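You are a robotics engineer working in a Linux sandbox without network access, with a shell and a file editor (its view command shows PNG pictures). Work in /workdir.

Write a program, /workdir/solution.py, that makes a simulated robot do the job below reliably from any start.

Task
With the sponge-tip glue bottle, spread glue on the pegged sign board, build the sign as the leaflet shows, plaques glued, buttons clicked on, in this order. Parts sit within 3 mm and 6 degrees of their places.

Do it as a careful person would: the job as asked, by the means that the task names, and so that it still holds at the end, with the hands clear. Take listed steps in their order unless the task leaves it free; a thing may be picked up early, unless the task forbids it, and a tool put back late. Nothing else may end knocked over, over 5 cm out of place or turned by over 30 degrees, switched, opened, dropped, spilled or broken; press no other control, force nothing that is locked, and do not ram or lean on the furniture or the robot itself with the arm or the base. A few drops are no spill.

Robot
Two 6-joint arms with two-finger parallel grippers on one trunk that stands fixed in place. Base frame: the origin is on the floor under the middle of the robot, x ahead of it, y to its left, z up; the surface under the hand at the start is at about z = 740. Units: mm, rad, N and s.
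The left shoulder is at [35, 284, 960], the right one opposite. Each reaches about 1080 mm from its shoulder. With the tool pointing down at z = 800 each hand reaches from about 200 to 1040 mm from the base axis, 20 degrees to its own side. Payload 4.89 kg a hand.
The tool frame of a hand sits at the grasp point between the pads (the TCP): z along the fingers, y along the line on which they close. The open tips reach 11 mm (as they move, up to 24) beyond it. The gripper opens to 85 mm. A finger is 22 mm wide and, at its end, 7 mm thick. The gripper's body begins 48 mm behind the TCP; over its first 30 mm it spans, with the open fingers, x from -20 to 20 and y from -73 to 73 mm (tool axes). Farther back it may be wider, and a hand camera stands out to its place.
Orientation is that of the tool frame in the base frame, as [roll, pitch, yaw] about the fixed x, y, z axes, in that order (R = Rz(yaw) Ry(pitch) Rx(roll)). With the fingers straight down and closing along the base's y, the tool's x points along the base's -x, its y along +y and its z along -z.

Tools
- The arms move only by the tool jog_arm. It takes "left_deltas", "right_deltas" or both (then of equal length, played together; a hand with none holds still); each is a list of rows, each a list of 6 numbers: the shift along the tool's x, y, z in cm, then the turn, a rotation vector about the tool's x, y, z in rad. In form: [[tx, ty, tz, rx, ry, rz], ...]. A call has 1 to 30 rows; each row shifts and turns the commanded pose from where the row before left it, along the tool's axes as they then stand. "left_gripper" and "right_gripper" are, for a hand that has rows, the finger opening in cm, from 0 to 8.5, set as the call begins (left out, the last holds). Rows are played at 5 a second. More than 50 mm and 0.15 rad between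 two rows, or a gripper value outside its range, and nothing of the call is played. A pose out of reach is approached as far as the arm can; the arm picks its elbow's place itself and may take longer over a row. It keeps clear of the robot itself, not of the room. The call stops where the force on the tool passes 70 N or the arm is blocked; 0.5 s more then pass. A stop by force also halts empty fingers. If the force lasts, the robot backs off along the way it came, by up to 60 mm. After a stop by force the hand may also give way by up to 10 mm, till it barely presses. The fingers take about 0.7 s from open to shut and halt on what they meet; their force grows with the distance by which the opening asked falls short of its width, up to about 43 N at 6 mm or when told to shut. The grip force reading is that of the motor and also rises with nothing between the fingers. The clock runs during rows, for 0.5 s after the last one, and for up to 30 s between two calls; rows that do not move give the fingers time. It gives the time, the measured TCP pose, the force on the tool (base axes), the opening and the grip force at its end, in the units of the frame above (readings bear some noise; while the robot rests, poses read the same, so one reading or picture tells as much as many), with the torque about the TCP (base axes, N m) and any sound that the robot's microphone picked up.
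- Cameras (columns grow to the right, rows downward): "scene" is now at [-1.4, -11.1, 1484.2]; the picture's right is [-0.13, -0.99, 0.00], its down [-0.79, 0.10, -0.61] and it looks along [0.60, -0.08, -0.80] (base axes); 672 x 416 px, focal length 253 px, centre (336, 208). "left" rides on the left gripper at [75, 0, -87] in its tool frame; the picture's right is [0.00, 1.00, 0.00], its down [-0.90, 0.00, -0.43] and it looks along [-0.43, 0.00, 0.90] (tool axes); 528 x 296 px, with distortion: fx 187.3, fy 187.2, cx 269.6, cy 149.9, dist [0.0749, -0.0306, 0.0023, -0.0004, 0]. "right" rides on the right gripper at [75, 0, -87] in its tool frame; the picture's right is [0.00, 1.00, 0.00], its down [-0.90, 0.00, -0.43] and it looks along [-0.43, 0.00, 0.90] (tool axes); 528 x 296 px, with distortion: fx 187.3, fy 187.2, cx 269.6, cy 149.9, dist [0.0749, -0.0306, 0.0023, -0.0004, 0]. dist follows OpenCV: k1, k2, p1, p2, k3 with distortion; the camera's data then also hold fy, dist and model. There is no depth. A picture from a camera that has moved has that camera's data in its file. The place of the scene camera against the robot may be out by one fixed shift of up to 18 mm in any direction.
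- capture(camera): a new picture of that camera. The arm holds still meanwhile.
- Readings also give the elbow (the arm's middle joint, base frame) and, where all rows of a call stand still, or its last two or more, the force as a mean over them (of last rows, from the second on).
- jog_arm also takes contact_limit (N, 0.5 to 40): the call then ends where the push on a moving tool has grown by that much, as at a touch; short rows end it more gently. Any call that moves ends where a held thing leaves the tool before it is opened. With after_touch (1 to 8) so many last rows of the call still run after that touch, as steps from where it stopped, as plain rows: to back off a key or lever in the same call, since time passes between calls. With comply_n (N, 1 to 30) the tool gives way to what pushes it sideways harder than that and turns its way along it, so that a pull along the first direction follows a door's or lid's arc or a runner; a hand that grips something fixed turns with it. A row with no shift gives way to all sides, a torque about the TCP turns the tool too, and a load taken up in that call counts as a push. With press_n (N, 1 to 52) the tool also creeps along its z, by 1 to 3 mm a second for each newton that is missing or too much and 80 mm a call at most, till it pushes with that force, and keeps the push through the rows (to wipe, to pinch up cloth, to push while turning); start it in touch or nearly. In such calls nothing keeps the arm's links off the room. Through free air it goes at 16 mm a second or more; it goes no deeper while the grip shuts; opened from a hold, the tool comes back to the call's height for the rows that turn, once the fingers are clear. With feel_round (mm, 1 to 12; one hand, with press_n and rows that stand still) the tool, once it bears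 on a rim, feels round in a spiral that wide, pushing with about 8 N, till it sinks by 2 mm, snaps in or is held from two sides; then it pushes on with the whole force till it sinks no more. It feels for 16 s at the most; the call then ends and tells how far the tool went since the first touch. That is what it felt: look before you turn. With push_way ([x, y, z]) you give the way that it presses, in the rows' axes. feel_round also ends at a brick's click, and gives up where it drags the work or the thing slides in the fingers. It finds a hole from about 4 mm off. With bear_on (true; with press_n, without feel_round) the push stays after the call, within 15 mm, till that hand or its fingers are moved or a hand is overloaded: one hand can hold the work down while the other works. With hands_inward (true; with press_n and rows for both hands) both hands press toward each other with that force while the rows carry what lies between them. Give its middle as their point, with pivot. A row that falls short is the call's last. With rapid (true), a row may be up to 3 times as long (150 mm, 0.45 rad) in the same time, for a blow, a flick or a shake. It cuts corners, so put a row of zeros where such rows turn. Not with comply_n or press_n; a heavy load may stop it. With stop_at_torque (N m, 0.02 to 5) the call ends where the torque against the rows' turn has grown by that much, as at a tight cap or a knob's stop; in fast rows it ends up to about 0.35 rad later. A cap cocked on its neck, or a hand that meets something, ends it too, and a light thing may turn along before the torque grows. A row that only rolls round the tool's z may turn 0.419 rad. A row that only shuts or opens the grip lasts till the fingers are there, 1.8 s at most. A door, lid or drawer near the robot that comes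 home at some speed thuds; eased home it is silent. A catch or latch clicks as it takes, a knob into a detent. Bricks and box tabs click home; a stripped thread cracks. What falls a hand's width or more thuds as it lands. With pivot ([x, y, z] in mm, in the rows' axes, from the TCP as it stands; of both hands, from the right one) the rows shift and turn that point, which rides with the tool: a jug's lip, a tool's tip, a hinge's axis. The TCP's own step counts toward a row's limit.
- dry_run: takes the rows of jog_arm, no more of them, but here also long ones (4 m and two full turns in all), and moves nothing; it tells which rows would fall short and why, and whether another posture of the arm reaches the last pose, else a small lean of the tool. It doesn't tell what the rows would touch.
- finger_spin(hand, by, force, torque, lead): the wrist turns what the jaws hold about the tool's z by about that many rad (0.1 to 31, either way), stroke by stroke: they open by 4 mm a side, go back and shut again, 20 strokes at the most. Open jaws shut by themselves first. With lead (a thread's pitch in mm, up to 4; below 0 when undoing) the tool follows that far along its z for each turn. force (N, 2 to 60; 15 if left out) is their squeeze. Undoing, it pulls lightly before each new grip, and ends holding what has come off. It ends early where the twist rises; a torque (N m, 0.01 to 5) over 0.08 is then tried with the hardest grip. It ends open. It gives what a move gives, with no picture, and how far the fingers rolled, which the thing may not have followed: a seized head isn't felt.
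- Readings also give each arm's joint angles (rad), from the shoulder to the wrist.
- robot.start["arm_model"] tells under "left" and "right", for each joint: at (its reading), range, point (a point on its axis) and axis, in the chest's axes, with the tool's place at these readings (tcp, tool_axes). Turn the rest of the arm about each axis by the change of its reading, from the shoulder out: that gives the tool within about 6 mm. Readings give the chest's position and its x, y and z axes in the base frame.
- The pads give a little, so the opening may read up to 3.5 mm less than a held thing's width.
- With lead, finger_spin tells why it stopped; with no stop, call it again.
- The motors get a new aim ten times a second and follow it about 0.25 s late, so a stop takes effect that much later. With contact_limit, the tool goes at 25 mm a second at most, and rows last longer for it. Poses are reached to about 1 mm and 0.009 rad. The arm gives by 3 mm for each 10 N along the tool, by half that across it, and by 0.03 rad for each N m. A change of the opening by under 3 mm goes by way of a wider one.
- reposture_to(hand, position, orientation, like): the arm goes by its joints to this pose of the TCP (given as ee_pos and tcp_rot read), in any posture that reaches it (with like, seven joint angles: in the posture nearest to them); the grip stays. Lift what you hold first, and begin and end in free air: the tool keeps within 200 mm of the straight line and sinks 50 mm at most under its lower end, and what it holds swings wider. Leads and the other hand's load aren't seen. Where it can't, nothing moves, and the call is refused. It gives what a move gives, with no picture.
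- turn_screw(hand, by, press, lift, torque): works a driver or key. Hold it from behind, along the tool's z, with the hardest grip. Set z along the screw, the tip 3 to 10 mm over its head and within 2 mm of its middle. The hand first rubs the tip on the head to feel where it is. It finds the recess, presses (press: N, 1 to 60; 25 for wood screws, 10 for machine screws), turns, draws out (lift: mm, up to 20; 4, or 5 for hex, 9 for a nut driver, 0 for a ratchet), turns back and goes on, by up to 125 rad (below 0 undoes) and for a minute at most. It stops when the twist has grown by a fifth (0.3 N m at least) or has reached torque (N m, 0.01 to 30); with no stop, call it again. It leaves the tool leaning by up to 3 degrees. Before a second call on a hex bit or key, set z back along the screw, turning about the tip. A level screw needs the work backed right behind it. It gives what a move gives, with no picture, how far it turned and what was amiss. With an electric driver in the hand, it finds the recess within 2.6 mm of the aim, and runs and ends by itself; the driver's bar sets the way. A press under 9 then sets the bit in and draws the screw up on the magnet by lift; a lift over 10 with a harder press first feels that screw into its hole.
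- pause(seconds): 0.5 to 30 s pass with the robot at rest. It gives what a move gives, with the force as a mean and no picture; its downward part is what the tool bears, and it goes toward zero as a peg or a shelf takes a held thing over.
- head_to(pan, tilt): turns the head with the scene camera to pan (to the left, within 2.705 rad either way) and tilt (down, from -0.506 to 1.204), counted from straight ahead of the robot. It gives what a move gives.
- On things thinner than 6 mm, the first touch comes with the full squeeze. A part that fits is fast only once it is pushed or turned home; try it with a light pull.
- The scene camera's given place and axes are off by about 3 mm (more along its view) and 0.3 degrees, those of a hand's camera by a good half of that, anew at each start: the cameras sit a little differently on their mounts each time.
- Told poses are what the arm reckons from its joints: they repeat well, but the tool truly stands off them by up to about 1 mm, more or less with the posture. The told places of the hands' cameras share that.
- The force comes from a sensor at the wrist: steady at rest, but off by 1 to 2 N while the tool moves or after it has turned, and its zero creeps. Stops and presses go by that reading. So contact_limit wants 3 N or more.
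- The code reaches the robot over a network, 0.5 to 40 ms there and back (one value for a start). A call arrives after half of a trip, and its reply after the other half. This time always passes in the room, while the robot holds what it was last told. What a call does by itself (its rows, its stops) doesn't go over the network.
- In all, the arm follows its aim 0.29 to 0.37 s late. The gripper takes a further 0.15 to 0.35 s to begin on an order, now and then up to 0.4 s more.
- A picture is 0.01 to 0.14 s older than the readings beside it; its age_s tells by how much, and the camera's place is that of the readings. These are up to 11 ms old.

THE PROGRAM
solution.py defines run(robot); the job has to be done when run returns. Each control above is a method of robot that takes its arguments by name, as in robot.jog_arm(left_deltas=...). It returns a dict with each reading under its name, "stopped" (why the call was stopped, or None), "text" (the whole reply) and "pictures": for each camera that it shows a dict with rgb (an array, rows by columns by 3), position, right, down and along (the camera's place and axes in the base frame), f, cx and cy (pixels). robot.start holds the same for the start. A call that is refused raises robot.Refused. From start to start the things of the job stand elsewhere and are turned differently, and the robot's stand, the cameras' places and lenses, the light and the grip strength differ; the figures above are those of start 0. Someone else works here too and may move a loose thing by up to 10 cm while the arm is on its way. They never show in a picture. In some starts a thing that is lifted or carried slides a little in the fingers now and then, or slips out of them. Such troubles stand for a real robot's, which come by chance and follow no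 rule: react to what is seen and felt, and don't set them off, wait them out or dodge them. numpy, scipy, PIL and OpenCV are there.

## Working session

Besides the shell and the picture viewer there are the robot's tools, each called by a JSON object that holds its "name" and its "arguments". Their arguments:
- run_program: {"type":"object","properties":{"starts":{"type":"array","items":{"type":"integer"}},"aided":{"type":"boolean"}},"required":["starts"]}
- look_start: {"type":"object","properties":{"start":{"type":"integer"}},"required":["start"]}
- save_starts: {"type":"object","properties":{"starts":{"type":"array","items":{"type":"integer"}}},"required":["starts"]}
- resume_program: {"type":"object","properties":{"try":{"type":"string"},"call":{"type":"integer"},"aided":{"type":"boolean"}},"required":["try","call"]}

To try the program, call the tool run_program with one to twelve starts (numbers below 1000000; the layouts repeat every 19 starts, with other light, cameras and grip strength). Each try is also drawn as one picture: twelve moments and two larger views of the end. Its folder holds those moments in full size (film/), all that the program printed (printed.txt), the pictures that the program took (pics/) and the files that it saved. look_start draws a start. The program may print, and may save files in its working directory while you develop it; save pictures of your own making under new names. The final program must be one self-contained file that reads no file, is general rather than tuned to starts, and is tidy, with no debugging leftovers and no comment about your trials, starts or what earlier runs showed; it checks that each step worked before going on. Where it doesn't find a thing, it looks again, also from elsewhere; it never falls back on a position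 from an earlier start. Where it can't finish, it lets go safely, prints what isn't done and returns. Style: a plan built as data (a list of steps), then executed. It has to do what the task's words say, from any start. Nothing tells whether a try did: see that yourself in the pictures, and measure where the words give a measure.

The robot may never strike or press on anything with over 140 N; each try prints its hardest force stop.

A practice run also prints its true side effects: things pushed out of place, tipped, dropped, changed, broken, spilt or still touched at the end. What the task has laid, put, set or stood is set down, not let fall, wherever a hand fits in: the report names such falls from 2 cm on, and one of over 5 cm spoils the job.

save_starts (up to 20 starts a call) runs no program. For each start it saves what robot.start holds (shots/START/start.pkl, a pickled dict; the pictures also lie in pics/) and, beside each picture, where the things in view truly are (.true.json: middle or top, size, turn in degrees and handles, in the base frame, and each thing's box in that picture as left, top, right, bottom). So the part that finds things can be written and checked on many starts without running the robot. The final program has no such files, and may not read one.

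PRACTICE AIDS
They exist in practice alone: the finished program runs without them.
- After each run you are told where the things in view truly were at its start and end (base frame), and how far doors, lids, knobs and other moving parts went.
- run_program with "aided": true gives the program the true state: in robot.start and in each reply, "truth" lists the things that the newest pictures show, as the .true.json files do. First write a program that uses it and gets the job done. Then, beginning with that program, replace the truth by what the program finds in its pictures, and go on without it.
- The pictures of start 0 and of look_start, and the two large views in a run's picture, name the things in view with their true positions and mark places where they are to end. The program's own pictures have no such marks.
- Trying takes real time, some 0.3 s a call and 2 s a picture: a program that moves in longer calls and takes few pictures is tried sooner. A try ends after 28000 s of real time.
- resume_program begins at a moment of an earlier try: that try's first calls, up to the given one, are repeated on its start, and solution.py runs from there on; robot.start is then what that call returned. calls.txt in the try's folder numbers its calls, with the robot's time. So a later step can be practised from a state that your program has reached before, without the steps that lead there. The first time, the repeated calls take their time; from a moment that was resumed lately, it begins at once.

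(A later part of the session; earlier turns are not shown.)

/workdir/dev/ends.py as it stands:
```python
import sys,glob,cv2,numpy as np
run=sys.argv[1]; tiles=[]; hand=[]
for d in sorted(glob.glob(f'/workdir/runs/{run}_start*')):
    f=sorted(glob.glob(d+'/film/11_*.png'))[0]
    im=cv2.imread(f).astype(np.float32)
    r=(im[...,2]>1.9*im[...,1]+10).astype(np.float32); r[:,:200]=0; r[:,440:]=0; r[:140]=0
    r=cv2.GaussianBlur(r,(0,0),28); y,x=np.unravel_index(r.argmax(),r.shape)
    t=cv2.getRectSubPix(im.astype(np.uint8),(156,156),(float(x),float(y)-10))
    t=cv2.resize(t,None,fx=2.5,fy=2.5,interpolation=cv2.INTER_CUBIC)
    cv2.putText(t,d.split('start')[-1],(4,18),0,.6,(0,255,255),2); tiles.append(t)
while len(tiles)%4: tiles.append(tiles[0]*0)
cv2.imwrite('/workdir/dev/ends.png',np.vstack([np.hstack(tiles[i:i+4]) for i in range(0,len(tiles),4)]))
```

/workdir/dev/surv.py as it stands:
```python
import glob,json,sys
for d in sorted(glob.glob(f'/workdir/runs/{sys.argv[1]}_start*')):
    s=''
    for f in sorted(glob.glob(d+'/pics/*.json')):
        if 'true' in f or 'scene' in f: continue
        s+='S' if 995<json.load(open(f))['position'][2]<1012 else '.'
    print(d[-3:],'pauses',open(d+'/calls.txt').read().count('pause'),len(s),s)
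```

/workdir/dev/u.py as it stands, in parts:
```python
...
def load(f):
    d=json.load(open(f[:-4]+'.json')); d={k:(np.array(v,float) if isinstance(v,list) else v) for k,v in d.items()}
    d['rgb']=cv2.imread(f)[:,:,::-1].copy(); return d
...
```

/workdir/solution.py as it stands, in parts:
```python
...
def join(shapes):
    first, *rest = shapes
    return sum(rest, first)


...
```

View /workdir/dev/sa.png

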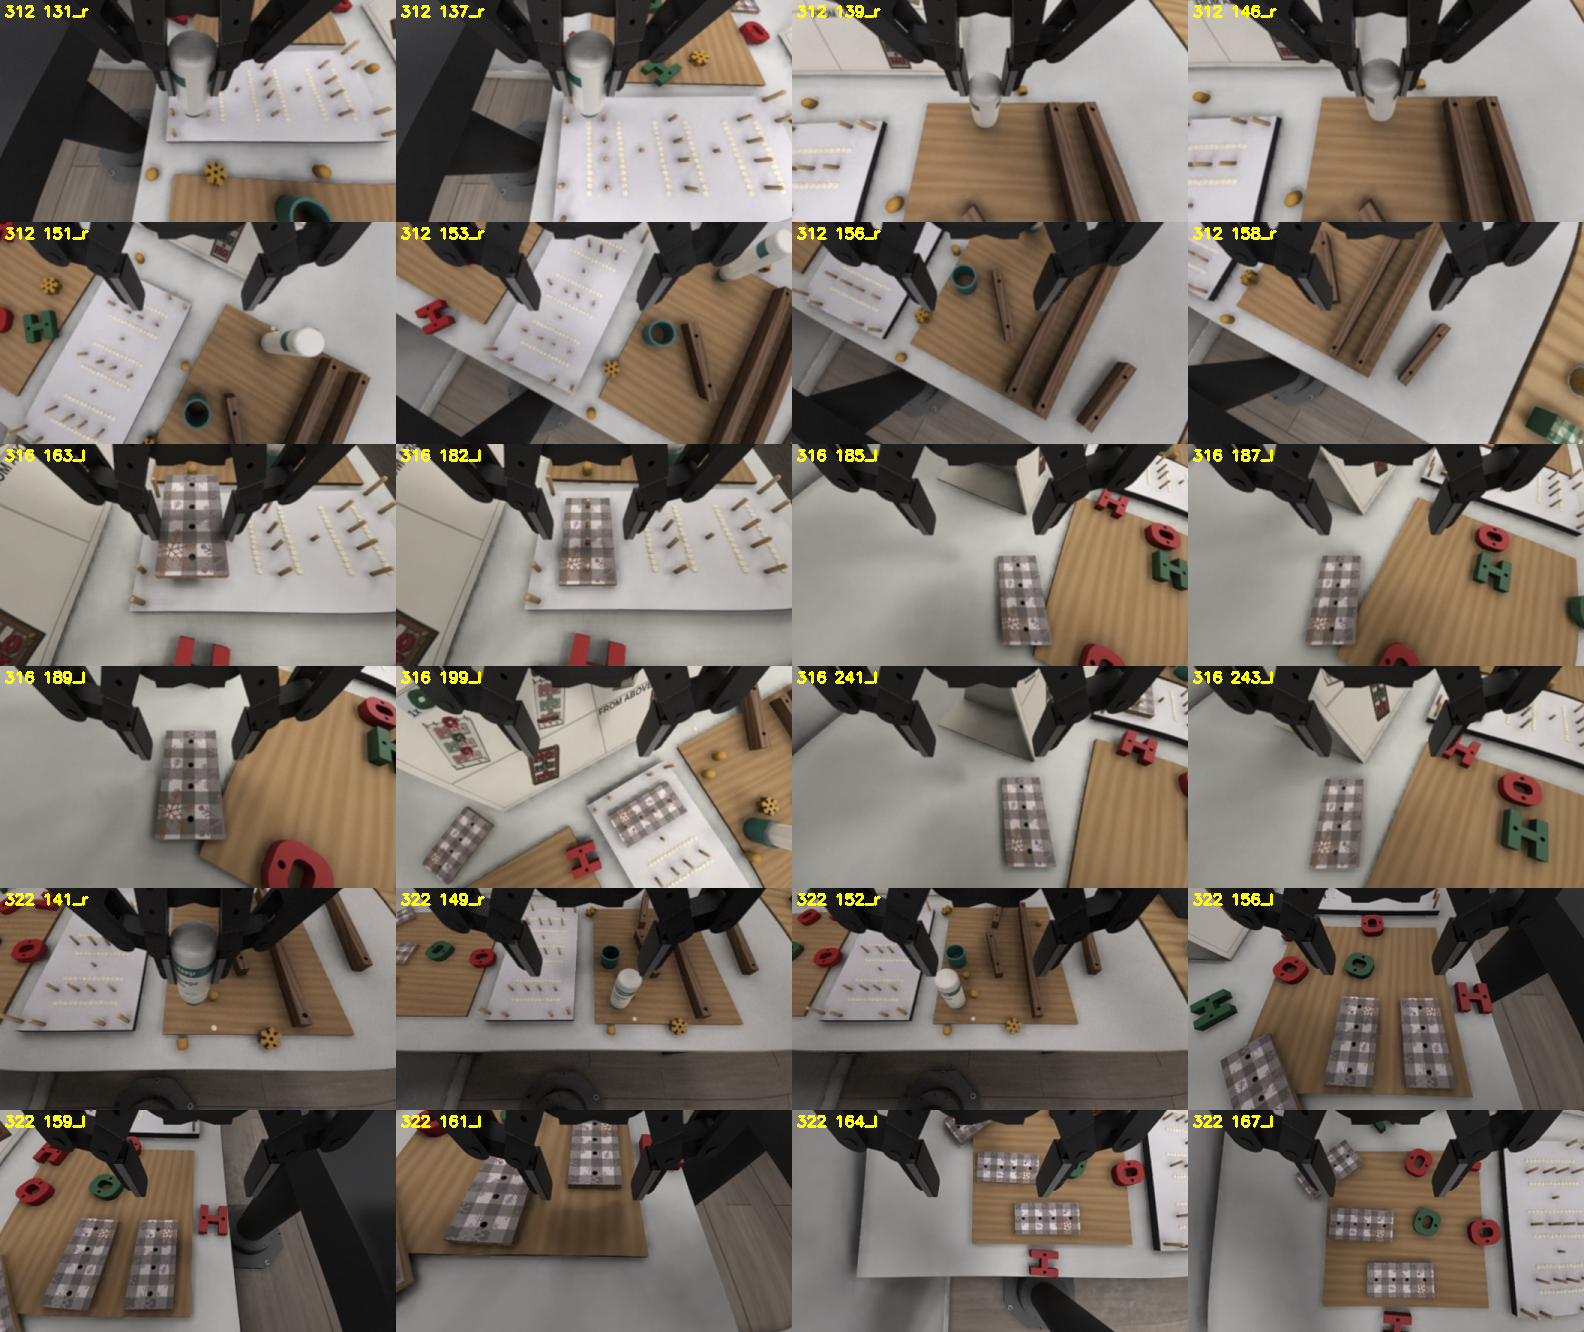

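View /workdir/dev/sb.png

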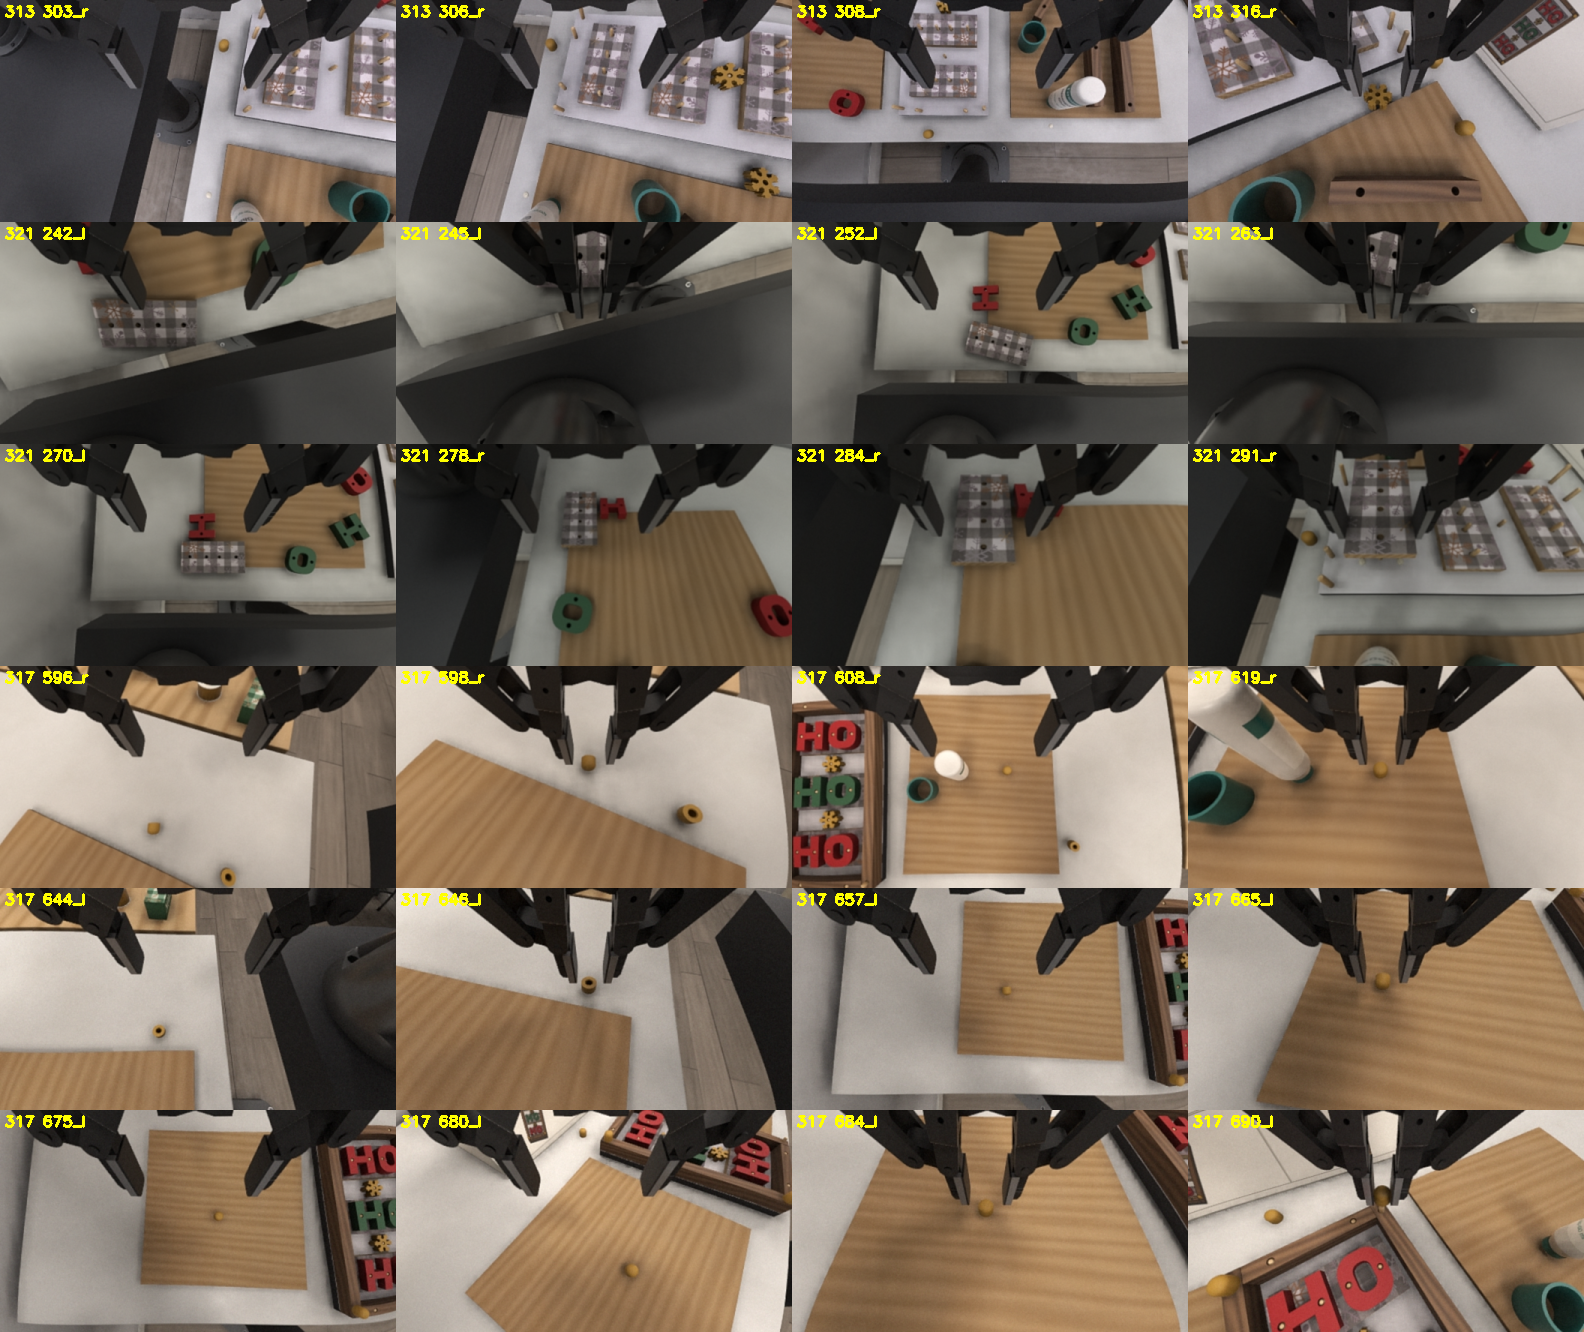

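{"name": "run_program", "arguments": {"starts": [324,325,326,327,328,329,330]}}

```text
start 324: the program ran to its end; ended at 964 s after 644 calls; force stops 0; side effects: none; picture: runs/033_start324/film.png
truly, at the start (base frame, mm): sponge-tip glue bottle middle [613.0, -201.0, 795.0], turned 12.0 degrees; pegged sign board middle [606.0, -33.0, 761.0], turned -88.0 degrees; gingham plaque middle [749.0, 270.0, 749.0], turned 13.0 degrees; drilled red h letter middle [503.0, 130.0, 752.0], turned 34.0 degrees; drilled red o letter middle [678.0, 190.0, 752.0], turned -100.0 degrees; gingham plaque middle [609.0, 393.0, 749.0], turned -79.0 degrees; drilled green h letter middle [761.0, 116.0, 746.0], turned 38.0 degrees; drilled green o letter middle [591.0, 267.0, 752.0], turned 151.0 degrees; gingham plaque middle [488.0, 247.0, 750.0], turned 113.0 degrees; drilled red h letter middle [670.0, 115.0, 752.0], turned -90.0 degrees; drilled red o letter middle [591.0, 121.0, 752.0], turned -63.0 degrees; long frame rail middle [596.0, -355.0, 756.0], turned -90.0 degrees; short frame rail middle [629.0, -502.0, 750.0], turned -63.0 degrees; gold snowflake middle [573.0, -294.0, 751.0], turned 173.0 degrees; long frame rail middle [596.0, -405.0, 756.0], turned -90.0 degrees; short frame rail middle [494.0, -148.0, 750.0], turned -177.0 degrees
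truly, at the end (base frame, mm): sponge-tip glue bottle middle [627.0, -200.0, 795.0], turned 12.0 degrees; pegged sign board middle [605.0, -33.0, 761.0], turned -88.0 degrees; gingham plaque middle [605.0, -33.0, 759.0], turned -88.0 degrees; drilled red h letter middle [697.0, -2.0, 768.0], turned -88.0 degrees; drilled red o letter middle [512.0, -64.0, 768.0], turned 92.0 degrees; gingham plaque middle [512.0, -37.0, 758.0], turned 92.0 degrees; drilled green h letter middle [604.0, -6.0, 769.0], turned -88.0 degrees; drilled green o letter middle [606.0, -60.0, 768.0], turned 92.0 degrees; gingham plaque middle [699.0, -29.0, 758.0], turned 93.0 degrees; drilled red h letter middle [510.0, -10.0, 769.0], turned -88.0 degrees; drilled red o letter middle [700.0, -56.0, 768.0], turned -88.0 degrees; long frame rail middle [608.0, -105.0, 764.0], turned -88.0 degrees; short frame rail middle [752.0, -27.0, 764.0], turned 92.0 degrees; gold snowflake middle [652.0, -31.0, 759.0], turned 152.0 degrees; long frame rail middle [602.0, 39.0, 764.0], turned -88.0 degrees; short frame rail middle [458.0, -39.0, 764.0], turned -88.0 degrees
The sign is built.

start 325: the program ran to its end; ended at 1062 s after 682 calls; force stops 0; side effects: none; picture: runs/033_start325/film.png
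truly, at the start (base frame, mm): sponge-tip glue bottle middle [317.0, -243.0, 789.0], turned -127.0 degrees; pegged sign board middle [478.0, -30.0, 761.0], turned -89.0 degrees; gingham plaque middle [576.0, 302.0, 750.0], turned -89.0 degrees; drilled red h letter middle [342.0, 111.0, 752.0], turned 54.0 degrees; drilled red o letter middle [442.0, 200.0, 752.0], turned 170.0 degrees; gingham plaque middle [485.0, 345.0, 750.0], turned -90.0 degrees; drilled green h letter middle [347.0, 198.0, 752.0], turned 53.0 degrees; drilled green o letter middle [719.0, 230.0, 746.0], turned -131.0 degrees; gingham plaque middle [351.0, 356.0, 750.0], turned 140.0 degrees; drilled red h letter middle [598.0, 192.0, 752.0], turned 70.0 degrees; drilled red o letter middle [455.0, 121.0, 752.0], turned -172.0 degrees; long frame rail middle [659.0, -392.0, 756.0], turned -89.0 degrees; short frame rail middle [437.0, -309.0, 756.0], turned 1.0 degrees; gold snowflake middle [451.0, -176.0, 751.0], turned -115.0 degrees; long frame rail middle [491.0, -483.0, 753.0], turned -67.0 degrees; short frame rail middle [601.0, -307.0, 756.0], turned 1.0 degrees
truly, at the end (base frame, mm): sponge-tip glue bottle middle [317.0, -242.0, 789.0], turned -133.0 degrees; pegged sign board middle [478.0, -30.0, 761.0], turned -89.0 degrees; gingham plaque middle [478.0, -30.0, 758.0], turned 91.0 degrees; drilled red h letter middle [384.0, -5.0, 769.0], turned 91.0 degrees; drilled red o letter middle [573.0, -55.0, 769.0], turned 91.0 degrees; gingham plaque middle [572.0, -27.0, 759.0], turned 91.0 degrees; drilled green h letter middle [478.0, -3.0, 769.0], turned -89.0 degrees; drilled green o letter middle [479.0, -57.0, 768.0], turned 92.0 degrees; gingham plaque middle [385.0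, -32.0, 759.0], turned 91.0 degrees; drilled red h letter middle [572.0, -1.0, 769.0], turned -89.0 degrees; drilled red o letter middle [385.0, -59.0, 769.0], turned 91.0 degrees; long frame rail middle [480.0, -102.0, 764.0], turned -89.0 degrees; short frame rail middle [625.0, -26.0, 764.0], turned 92.0 degrees; gold snowflake middle [525.0, -29.0, 759.0], turned -89.0 degrees; long frame rail middle [477.0, 42.0, 764.0], turned -89.0 degrees; short frame rail middle [331.0, -33.0, 764.0], turned 91.0 degrees
The sign is built.

start 326: the program ran to its end; ended at 943 s after 615 calls; force stops 0; side effects: none; picture: runs/033_start326/film.png
truly, at the start (base frame, mm): sponge-tip glue bottle middle [675.0, -207.0, 789.0], turned 156.0 degrees; pegged sign board middle [491.0, -40.0, 761.0], turned -90.0 degrees; gingham plaque middle [600.0, 370.0, 750.0], turned -22.0 degrees; drilled red h letter middle [416.0, 102.0, 752.0], turned -14.0 degrees; drilled red o letter middle [564.0, 189.0, 752.0], turned 158.0 degrees; gingham plaque middle [491.0, 303.0, 750.0], turned -93.0 degrees; drilled green h letter middle [322.0, 147.0, 749.0], turned -104.0 degrees; drilled green o letter middle [641.0, 135.0, 751.0], turned -149.0 degrees; gingham plaque middle [370.0, 310.0, 750.0], turned -10.0 degrees; drilled red h letter middle [766.0, 218.0, 746.0], turned 100.0 degrees; drilled red o letter middle [521.0, 86.0, 752.0], turned 95.0 degrees; long frame rail middle [607.0, -350.0, 756.0], turned 92.0 degrees; short frame rail middle [367.0, -292.0, 756.0], turned -83.0 degrees; gold snowflake middle [548.0, -282.0, 751.0], turned -179.0 degrees; long frame rail middle [486.0, -469.0, 754.0], turned -112.0 degrees; short frame rail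 middle [604.0, -209.0, 756.0], turned -94.0 degrees
truly, at the end (base frame, mm): sponge-tip glue bottle middle [475.0, -196.0, 795.0], turned 156.0 degrees; pegged sign board middle [490.0, -40.0, 761.0], turned -90.0 degrees; gingham plaque middle [396.0, -39.0, 758.0], turned -90.0 degrees; drilled red h letter middle [584.0, -13.0, 768.0], turned -90.0 degrees; drilled red o letter middle [584.0, -68.0, 768.0], turned 90.0 degrees; gingham plaque middle [490.0, -40.0, 758.0], turned 90.0 degrees; drilled green h letter middle [490.0, -13.0, 768.0], turned -90.0 degrees; drilled green o letter middle [491.0, -67.0, 768.0], turned 89.0 degrees; gingham plaque middle [584.0, -41.0, 758.0], turned -90.0 degrees; drilled red h letter middle [397.0, -13.0, 768.0], turned 90.0 degrees; drilled red o letter middle [397.0, -67.0, 768.0], turned 90.0 degrees; long frame rail middle [491.0, -112.0, 764.0], turned 90.0 degrees; short frame rail middle [344.0, -39.0, 764.0], turned -90.0 degrees; gold snowflake middle [537.0, -40.0, 759.0], turned 150.0 degrees; long frame rail middle [491.0, 32.0, 764.0], turned -90.0 degrees; short frame rail middle [638.0, -40.0, 764.0], turned -90.0 degrees
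The sign is built.

start 327: the program ran to its end; ended at 966 s after 659 calls; force stops 0; side effects: none; picture: runs/033_start327/film.png
truly, at the start (base frame, mm): sponge-tip glue bottle middle [253.0, -174.0, 789.0], turned -99.0 degrees; pegged sign board middle [422.0, 15.0, 761.0], turned -93.0 degrees; gingham plaque middle [545.0, 447.0, 747.0], turned -172.0 degrees; drilled red h letter middle [463.0, 334.0, 752.0], turned -161.0 degrees; drilled red o letter middle [497.0, 151.0, 752.0], turned 74.0 degrees; gingham plaque middle [361.0, 429.0, 749.0], turned -12.0 degrees; drilled green h letter middle [367.0, 253.0, 752.0], turned 119.0 degrees; drilled green o letter middle [404.0, 159.0, 752.0], turned 155.0 degrees; gingham plaque middle [321.0, 329.0, 750.0], turned -1.0 degrees; drilled red h letter middle [607.0, 354.0, 749.0], turned 96.0 degrees; drilled red o letter middle [276.0, 150.0, 749.0], turned -89.0 degrees; long frame rail middle [446.0, -305.0, 756.0], turned -90.0 degrees; short frame rail middle [417.0, -226.0, 756.0], turned 171.0 degrees; gold snowflake middle [541.0, -142.0, 751.0], turned -43.0 degrees; long frame rail middle [486.0, -377.0, 756.0], turned -106.0 degrees; short frame rail middle [677.0, -258.0, 750.0], turned 172.0 degrees
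truly, at the end (base frame, mm): sponge-tip glue bottle middle [252.0, -175.0, 789.0], turned -99.0 degrees; pegged sign board middle [422.0, 14.0, 761.0], turned -93.0 degrees; gingham plaque middle [328.0, 19.0, 759.0], turned 87.0 degrees; drilled red h letter middle [517.0, 37.0, 768.0], turned 87.0 degrees; drilled red o letter middle [514.0, -17.0, 768.0], turned 88.0 degrees; gingham plaque middle [422.0, 14.0, 758.0], turned -93.0 degrees; drilled green h letter middle [423.0, 41.0, 768.0], turned 88.0 degrees; drilled green o letter middle [420.0, -13.0, 768.0], turned 88.0 degrees; gingham plaque middle [516.0, 10.0, 758.0], turned -93.0 degrees; drilled red h letter middle [329.0, 45.0, 769.0], turned -92.0 degrees; drilled red o letter middle [327.0, -9.0, 769.0], turned -93.0 degrees; long frame rail middle [425.0, 86.0, 764.0], turned -93.0 degrees; short frame rail middle [569.0, 8.0, 764.0], turned -93.0 degrees; gold snowflake middle [469.0, 12.0, 759.0], turned -33.0 degrees; long frame rail middle [418.0, -58.0, 764.0], turned -93.0 degrees; short frame rail middle [275.0, 21.0, 764.0], turned -93.0 degrees
The sign is built.

start 328: the program ran to its end; ended at 1018 s after 655 calls; force stops 0; side effects: none; picture: runs/033_start328/film.png
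truly, at the start (base frame, mm): sponge-tip glue bottle middle [479.0, -189.0, 795.0], turned 123.0 degrees; pegged sign board middle [541.0, -40.0, 761.0], turned -90.0 degrees; gingham plaque middle [557.0, 115.0, 750.0], turned -8.0 degrees; drilled red h letter middle [431.0, 75.0, 751.0], turned 90.0 degrees; drilled red o letter middle [602.0, 220.0, 752.0], turned -180.0 degrees; gingham plaque middle [603.0, 382.0, 749.0], turned -143.0 degrees; drilled green h letter middle [465.0, 206.0, 752.0], turned 115.0 degrees; drilled green o letter middle [796.0, 237.0, 746.0], turned 141.0 degrees; gingham plaque middle [426.0, 328.0, 750.0], turned 148.0 degrees; drilled red h letter middle [748.0, 336.0, 746.0], turned -65.0 degrees; drilled red o letter middle [664.0, 115.0, 752.0], turned 39.0 degrees; long frame rail middle [546.0, -355.0, 756.0], turned -90.0 degrees; short frame rail middle [486.0, -514.0, 750.0], turned 93.0 degrees; gold snowflake middle [398.0, -161.0, 751.0], turned 65.0 degrees; long frame rail middle [546.0, -405.0, 756.0], turned -90.0 degrees; short frame rail middle [688.0, -310.0, 756.0], turned -10.0 degrees
truly, at the end (base frame, mm): sponge-tip glue bottle middle [479.0, -189.0, 795.0], turned 123.0 degrees; pegged sign board middle [541.0, -40.0, 761.0], turned -90.0 degrees; gingham plaque middle [542.0, -40.0, 759.0], turned -90.0 degrees; drilled red h letter middle [635.0, -13.0, 768.0], turned 90.0 degrees; drilled red o letter middle [635.0, -67.0, 768.0], turned 91.0 degrees; gingham plaque middle [448.0, -39.0, 759.0], turned 90.0 degrees; drilled green h letter middle [541.0, -13.0, 769.0], turned 90.0 degrees; drilled green o letter middle [541.0, -67.0, 769.0], turned 90.0 degrees; gingham plaque middle [636.0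, -40.0, 758.0], turned 90.0 degrees; drilled red h letter middle [447.0, -12.0, 769.0], turned -90.0 degrees; drilled red o letter middle [447.0, -66.0, 769.0], turned 90.0 degrees; long frame rail middle [541.0, -112.0, 764.0], turned -90.0 degrees; short frame rail middle [688.0, -40.0, 764.0], turned -90.0 degrees; gold snowflake middle [588.0, -40.0, 759.0], turned -30.0 degrees; long frame rail middle [542.0, 33.0, 764.0], turned -90.0 degrees; short frame rail middle [394.0, -39.0, 764.0], turned 90.0 degrees
The sign is built.

start 329: the program ran to its end; ended at 1152 s after 747 calls; force stops 0; side effects: none; picture: runs/033_start329/film.png
truly, at the start (base frame, mm): sponge-tip glue bottle middle [706.0, -198.0, 778.0], turned -153.0 degrees; pegged sign board middle [491.0, -40.0, 761.0], turned -90.0 degrees; gingham plaque middle [669.0, 392.0, 744.0], turned -28.0 degrees; drilled red h letter middle [487.0, 84.0, 752.0], turned -10.0 degrees; drilled red o letter middle [666.0, 86.0, 746.0], turned -174.0 degrees; gingham plaque middle [476.0, 304.0, 750.0], turned -87.0 degrees; drilled green h letter middle [716.0, 256.0, 746.0], turned -114.0 degrees; drilled green o letter middle [361.0, 134.0, 752.0], turned -83.0 degrees; gingham plaque middle [426.0, 439.0, 744.0], turned 34.0 degrees; drilled red h letter middle [623.0, 161.0, 752.0], turned 98.0 degrees; drilled red o letter middle [293.0, 246.0, 746.0], turned 45.0 degrees; long frame rail middle [496.0, -355.0, 756.0], turned -90.0 degrees; short frame rail middle [438.0, -294.0, 756.0], turned 1.0 degrees; gold snowflake middle [427.0, -186.0, 751.0], turned 151.0 degrees; long frame rail middle [496.0, -405.0, 756.0], turned -90.0 degrees; short frame rail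 middle [568.0, -218.0, 756.0], turned 179.0 degrees
truly, at the end (base frame, mm): sponge-tip glue bottle middle [475.0, -194.0, 795.0], turned 169.0 degrees; pegged sign board middle [490.0, -40.0, 761.0], turned -90.0 degrees; gingham plaque middle [396.0, -40.0, 758.0], turned -91.0 degrees; drilled red h letter middle [397.0, -13.0, 768.0], turned -91.0 degrees; drilled red o letter middle [584.0, -69.0, 768.0], turned 89.0 degrees; gingham plaque middle [584.0, -42.0, 758.0], turned -90.0 degrees; drilled green h letter middle [490.0, -14.0, 768.0], turned 90.0 degrees; drilled green o letter middle [490.0, -68.0, 768.0], turned -91.0 degrees; gingham plaque middle [490.0, -40.0, 758.0], turned 90.0 degrees; drilled red h letter middle [584.0, -14.0, 768.0], turned 90.0 degrees; drilled red o letter middle [396.0, -66.0, 768.0], turned 89.0 degrees; long frame rail middle [491.0, 32.0, 764.0], turned -90.0 degrees; short frame rail middle [637.0, -42.0, 764.0], turned 90.0 degrees; gold snowflake middle [444.0, -40.0, 759.0], turned 149.0 degrees; long frame rail middle [490.0, -112.0, 764.0], turned -90.0 degrees; short frame rail middle [343.0, -39.0, 764.0], turned -91.0 degrees
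The sign is built.

start 330: the program ran to its end; ended at 927 s after 618 calls; force stops 0; side effects: none; picture: runs/033_start330/film.png
truly, at the start (base frame, mm): sponge-tip glue bottle middle [639.0, -488.0, 789.0], turned 56.0 degrees; pegged sign board middle [541.0, -40.0, 761.0], turned -90.0 degrees; gingham plaque middle [635.0, 303.0, 750.0], turned -88.0 degrees; drilled red h letter middle [673.0, 120.0, 752.0], turned 2.0 degrees; drilled red o letter middle [774.0, 275.0, 746.0], turned 145.0 degrees; gingham plaque middle [541.0, 303.0, 750.0], turned -93.0 degrees; drilled green h letter middle [541.0, 190.0, 752.0], turned -89.0 degrees; drilled green o letter middle [449.0, 228.0, 752.0], turned -129.0 degrees; gingham plaque middle [439.0, 344.0, 750.0], turned -61.0 degrees; drilled red h letter middle [659.0, 190.0, 752.0], turned -35.0 degrees; drilled red o letter middle [378.0, 96.0, 749.0], turned -153.0 degrees; long frame rail middle [546.0, -355.0, 756.0], turned -90.0 degrees; short frame rail middle [367.0, -199.0, 750.0], turned -86.0 degrees; gold snowflake middle [480.0, -161.0, 751.0], turned -165.0 degrees; long frame rail middle [546.0, -405.0, 756.0], turned -90.0 degrees; short frame rail middle [629.0, -189.0, 756.0], turned -166.0 degrees
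truly, at the end (base frame, mm): sponge-tip glue bottle middle [638.0, -488.0, 789.0], turned 55.0 degrees; pegged sign board middle [540.0, -41.0, 761.0], turned -90.0 degrees; gingham plaque middle [446.0, -42.0, 758.0], turned 90.0 degrees; drilled red h letter middle [446.0, -14.0, 768.0], turned -90.0 degrees; drilled red o letter middle [446.0, -68.0, 768.0], turned 90.0 degrees; gingham plaque middle [540.0, -42.0, 758.0], turned -90.0 degrees; drilled green h letter middle [540.0, -14.0, 768.0], turned -90.0 degrees; drilled green o letter middle [540.0, -68.0, 768.0], turned 90.0 degrees; gingham plaque middle [634.0, -41.0, 758.0], turned -90.0 degrees; drilled red h letter middle [634.0, -14.0, 768.0], turned -90.0 degrees; drilled red o letter middle [634.0, -68.0, 768.0], turned 90.0 degrees; long frame rail middle [541.0, -113.0, 764.0], turned -90.0 degrees; short frame rail middle [687.0, -40.0, 764.0], turned -90.0 degrees; gold snowflake middle [587.0, -41.0, 759.0], turned 90.0 degrees; long frame rail middle [540.0, 31.0, 764.0], turned -90.0 degrees; short frame rail middle [393.0, -41.0, 764.0], turned -90.0 degrees
The sign is built.
```

```bash
cd /workdir && md5sum solution.py runs/033_start324/solution.py && grep -nE "open\(|pickle|truth|TODO|print\(|time\.sleep" solution.py | cut -c1-140; ./py dev/surv.py 033; ./py dev/ends.py 033; cat > /tmp/m7.py <<'E'
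import glob,cv2,numpy as np,json,re
T=[]
for d in sorted(glob.glob('/workdir/runs/033_start*')):
    F=[f for f in sorted(glob.glob(d+'/pics/*.json')) if 'true' not in f and 'scene' not in f]
    s=''.join('S' if 995<json.load(open(f))['position'][2]<1012 else '.' for f in F)
    for m in re.finditer('S{14,}',s):
        i=m.start()
        for k in (i-3,i-2,i-1,i+1):
            im=cv2.resize(np.ascontiguousarray(cv2.imread(F[k][:-5]+'.png')[::-1,::-1]),(390,219),interpolation=cv2.INTER_AREA); cv2.putText(im,d[-3:]+' '+F[k].split('/')[-1][:5],(4,16),0,.5,(0,255,255),2); T.append(im)
cv2.imwrite('/workdir/dev/ends3.png',np.vstack([cv2.imread('/workdir/dev/ends.png')]+[np.hstack(T[i:i+4]) for i in range(0,len(T),4)]))
E
./py /tmp/m7.py
```

```text
a22e6479be601d037ed7112a82031c4d  solution.py
a22e6479be601d037ed7112a82031c4d  runs/033_start324/solution.py
2214:            print(f"Stopped: {trouble}. Not done: {'; '.join(step.text for step in plan[done:])}.")
2216:    print("The sign is built.")
324 pauses 0 143 ...........SSSSSSS.....SSSSSSSSS..............SS...............................S...............................................................
325 pauses 1 169 ...........SSSSSSS.....SSSSSSSS...............SS.......................SS........SSSSSSSSSSSSSSSSSS......................................................................
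326 pauses 0 143 ...........SSSSSSS.....SSSSSSSSS..............SS...........................................................................................S...
327 pauses 0 144 ...........SSSSSSS.....SSSSSSSSS..............SS................................................................................................
328 pauses 0 153 ...........SSSSSSS.....SSSSSSSSS..............SS..............................................S..............................................SS...SS.....
329 pauses 1 182 ...........SSSSSSS.....SSSSSSS................SSSSSSSSSSSSSSSSSSSS..............SS........SS..........................................................................................
330 pauses 0 148 ...........SSSSSS......SSSSSSS.S..............SS.............SS.....................................................................................
```

View /workdir/dev/ends3.png

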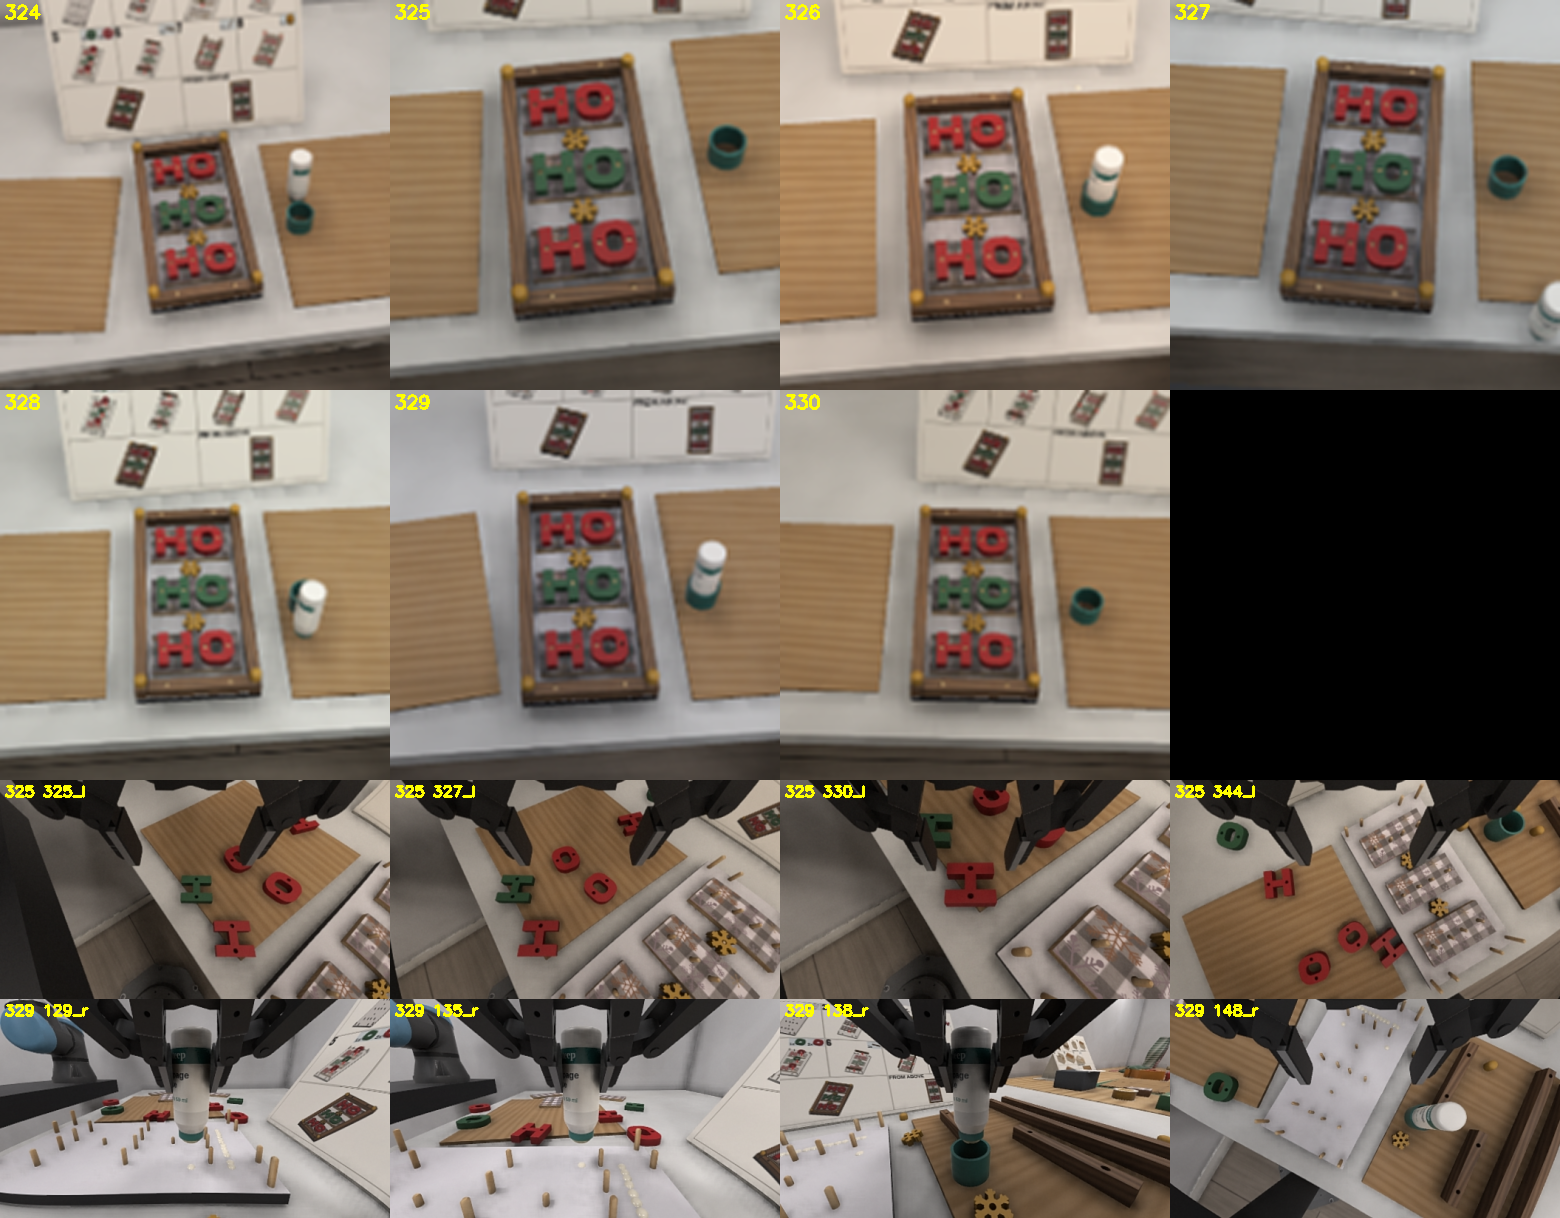

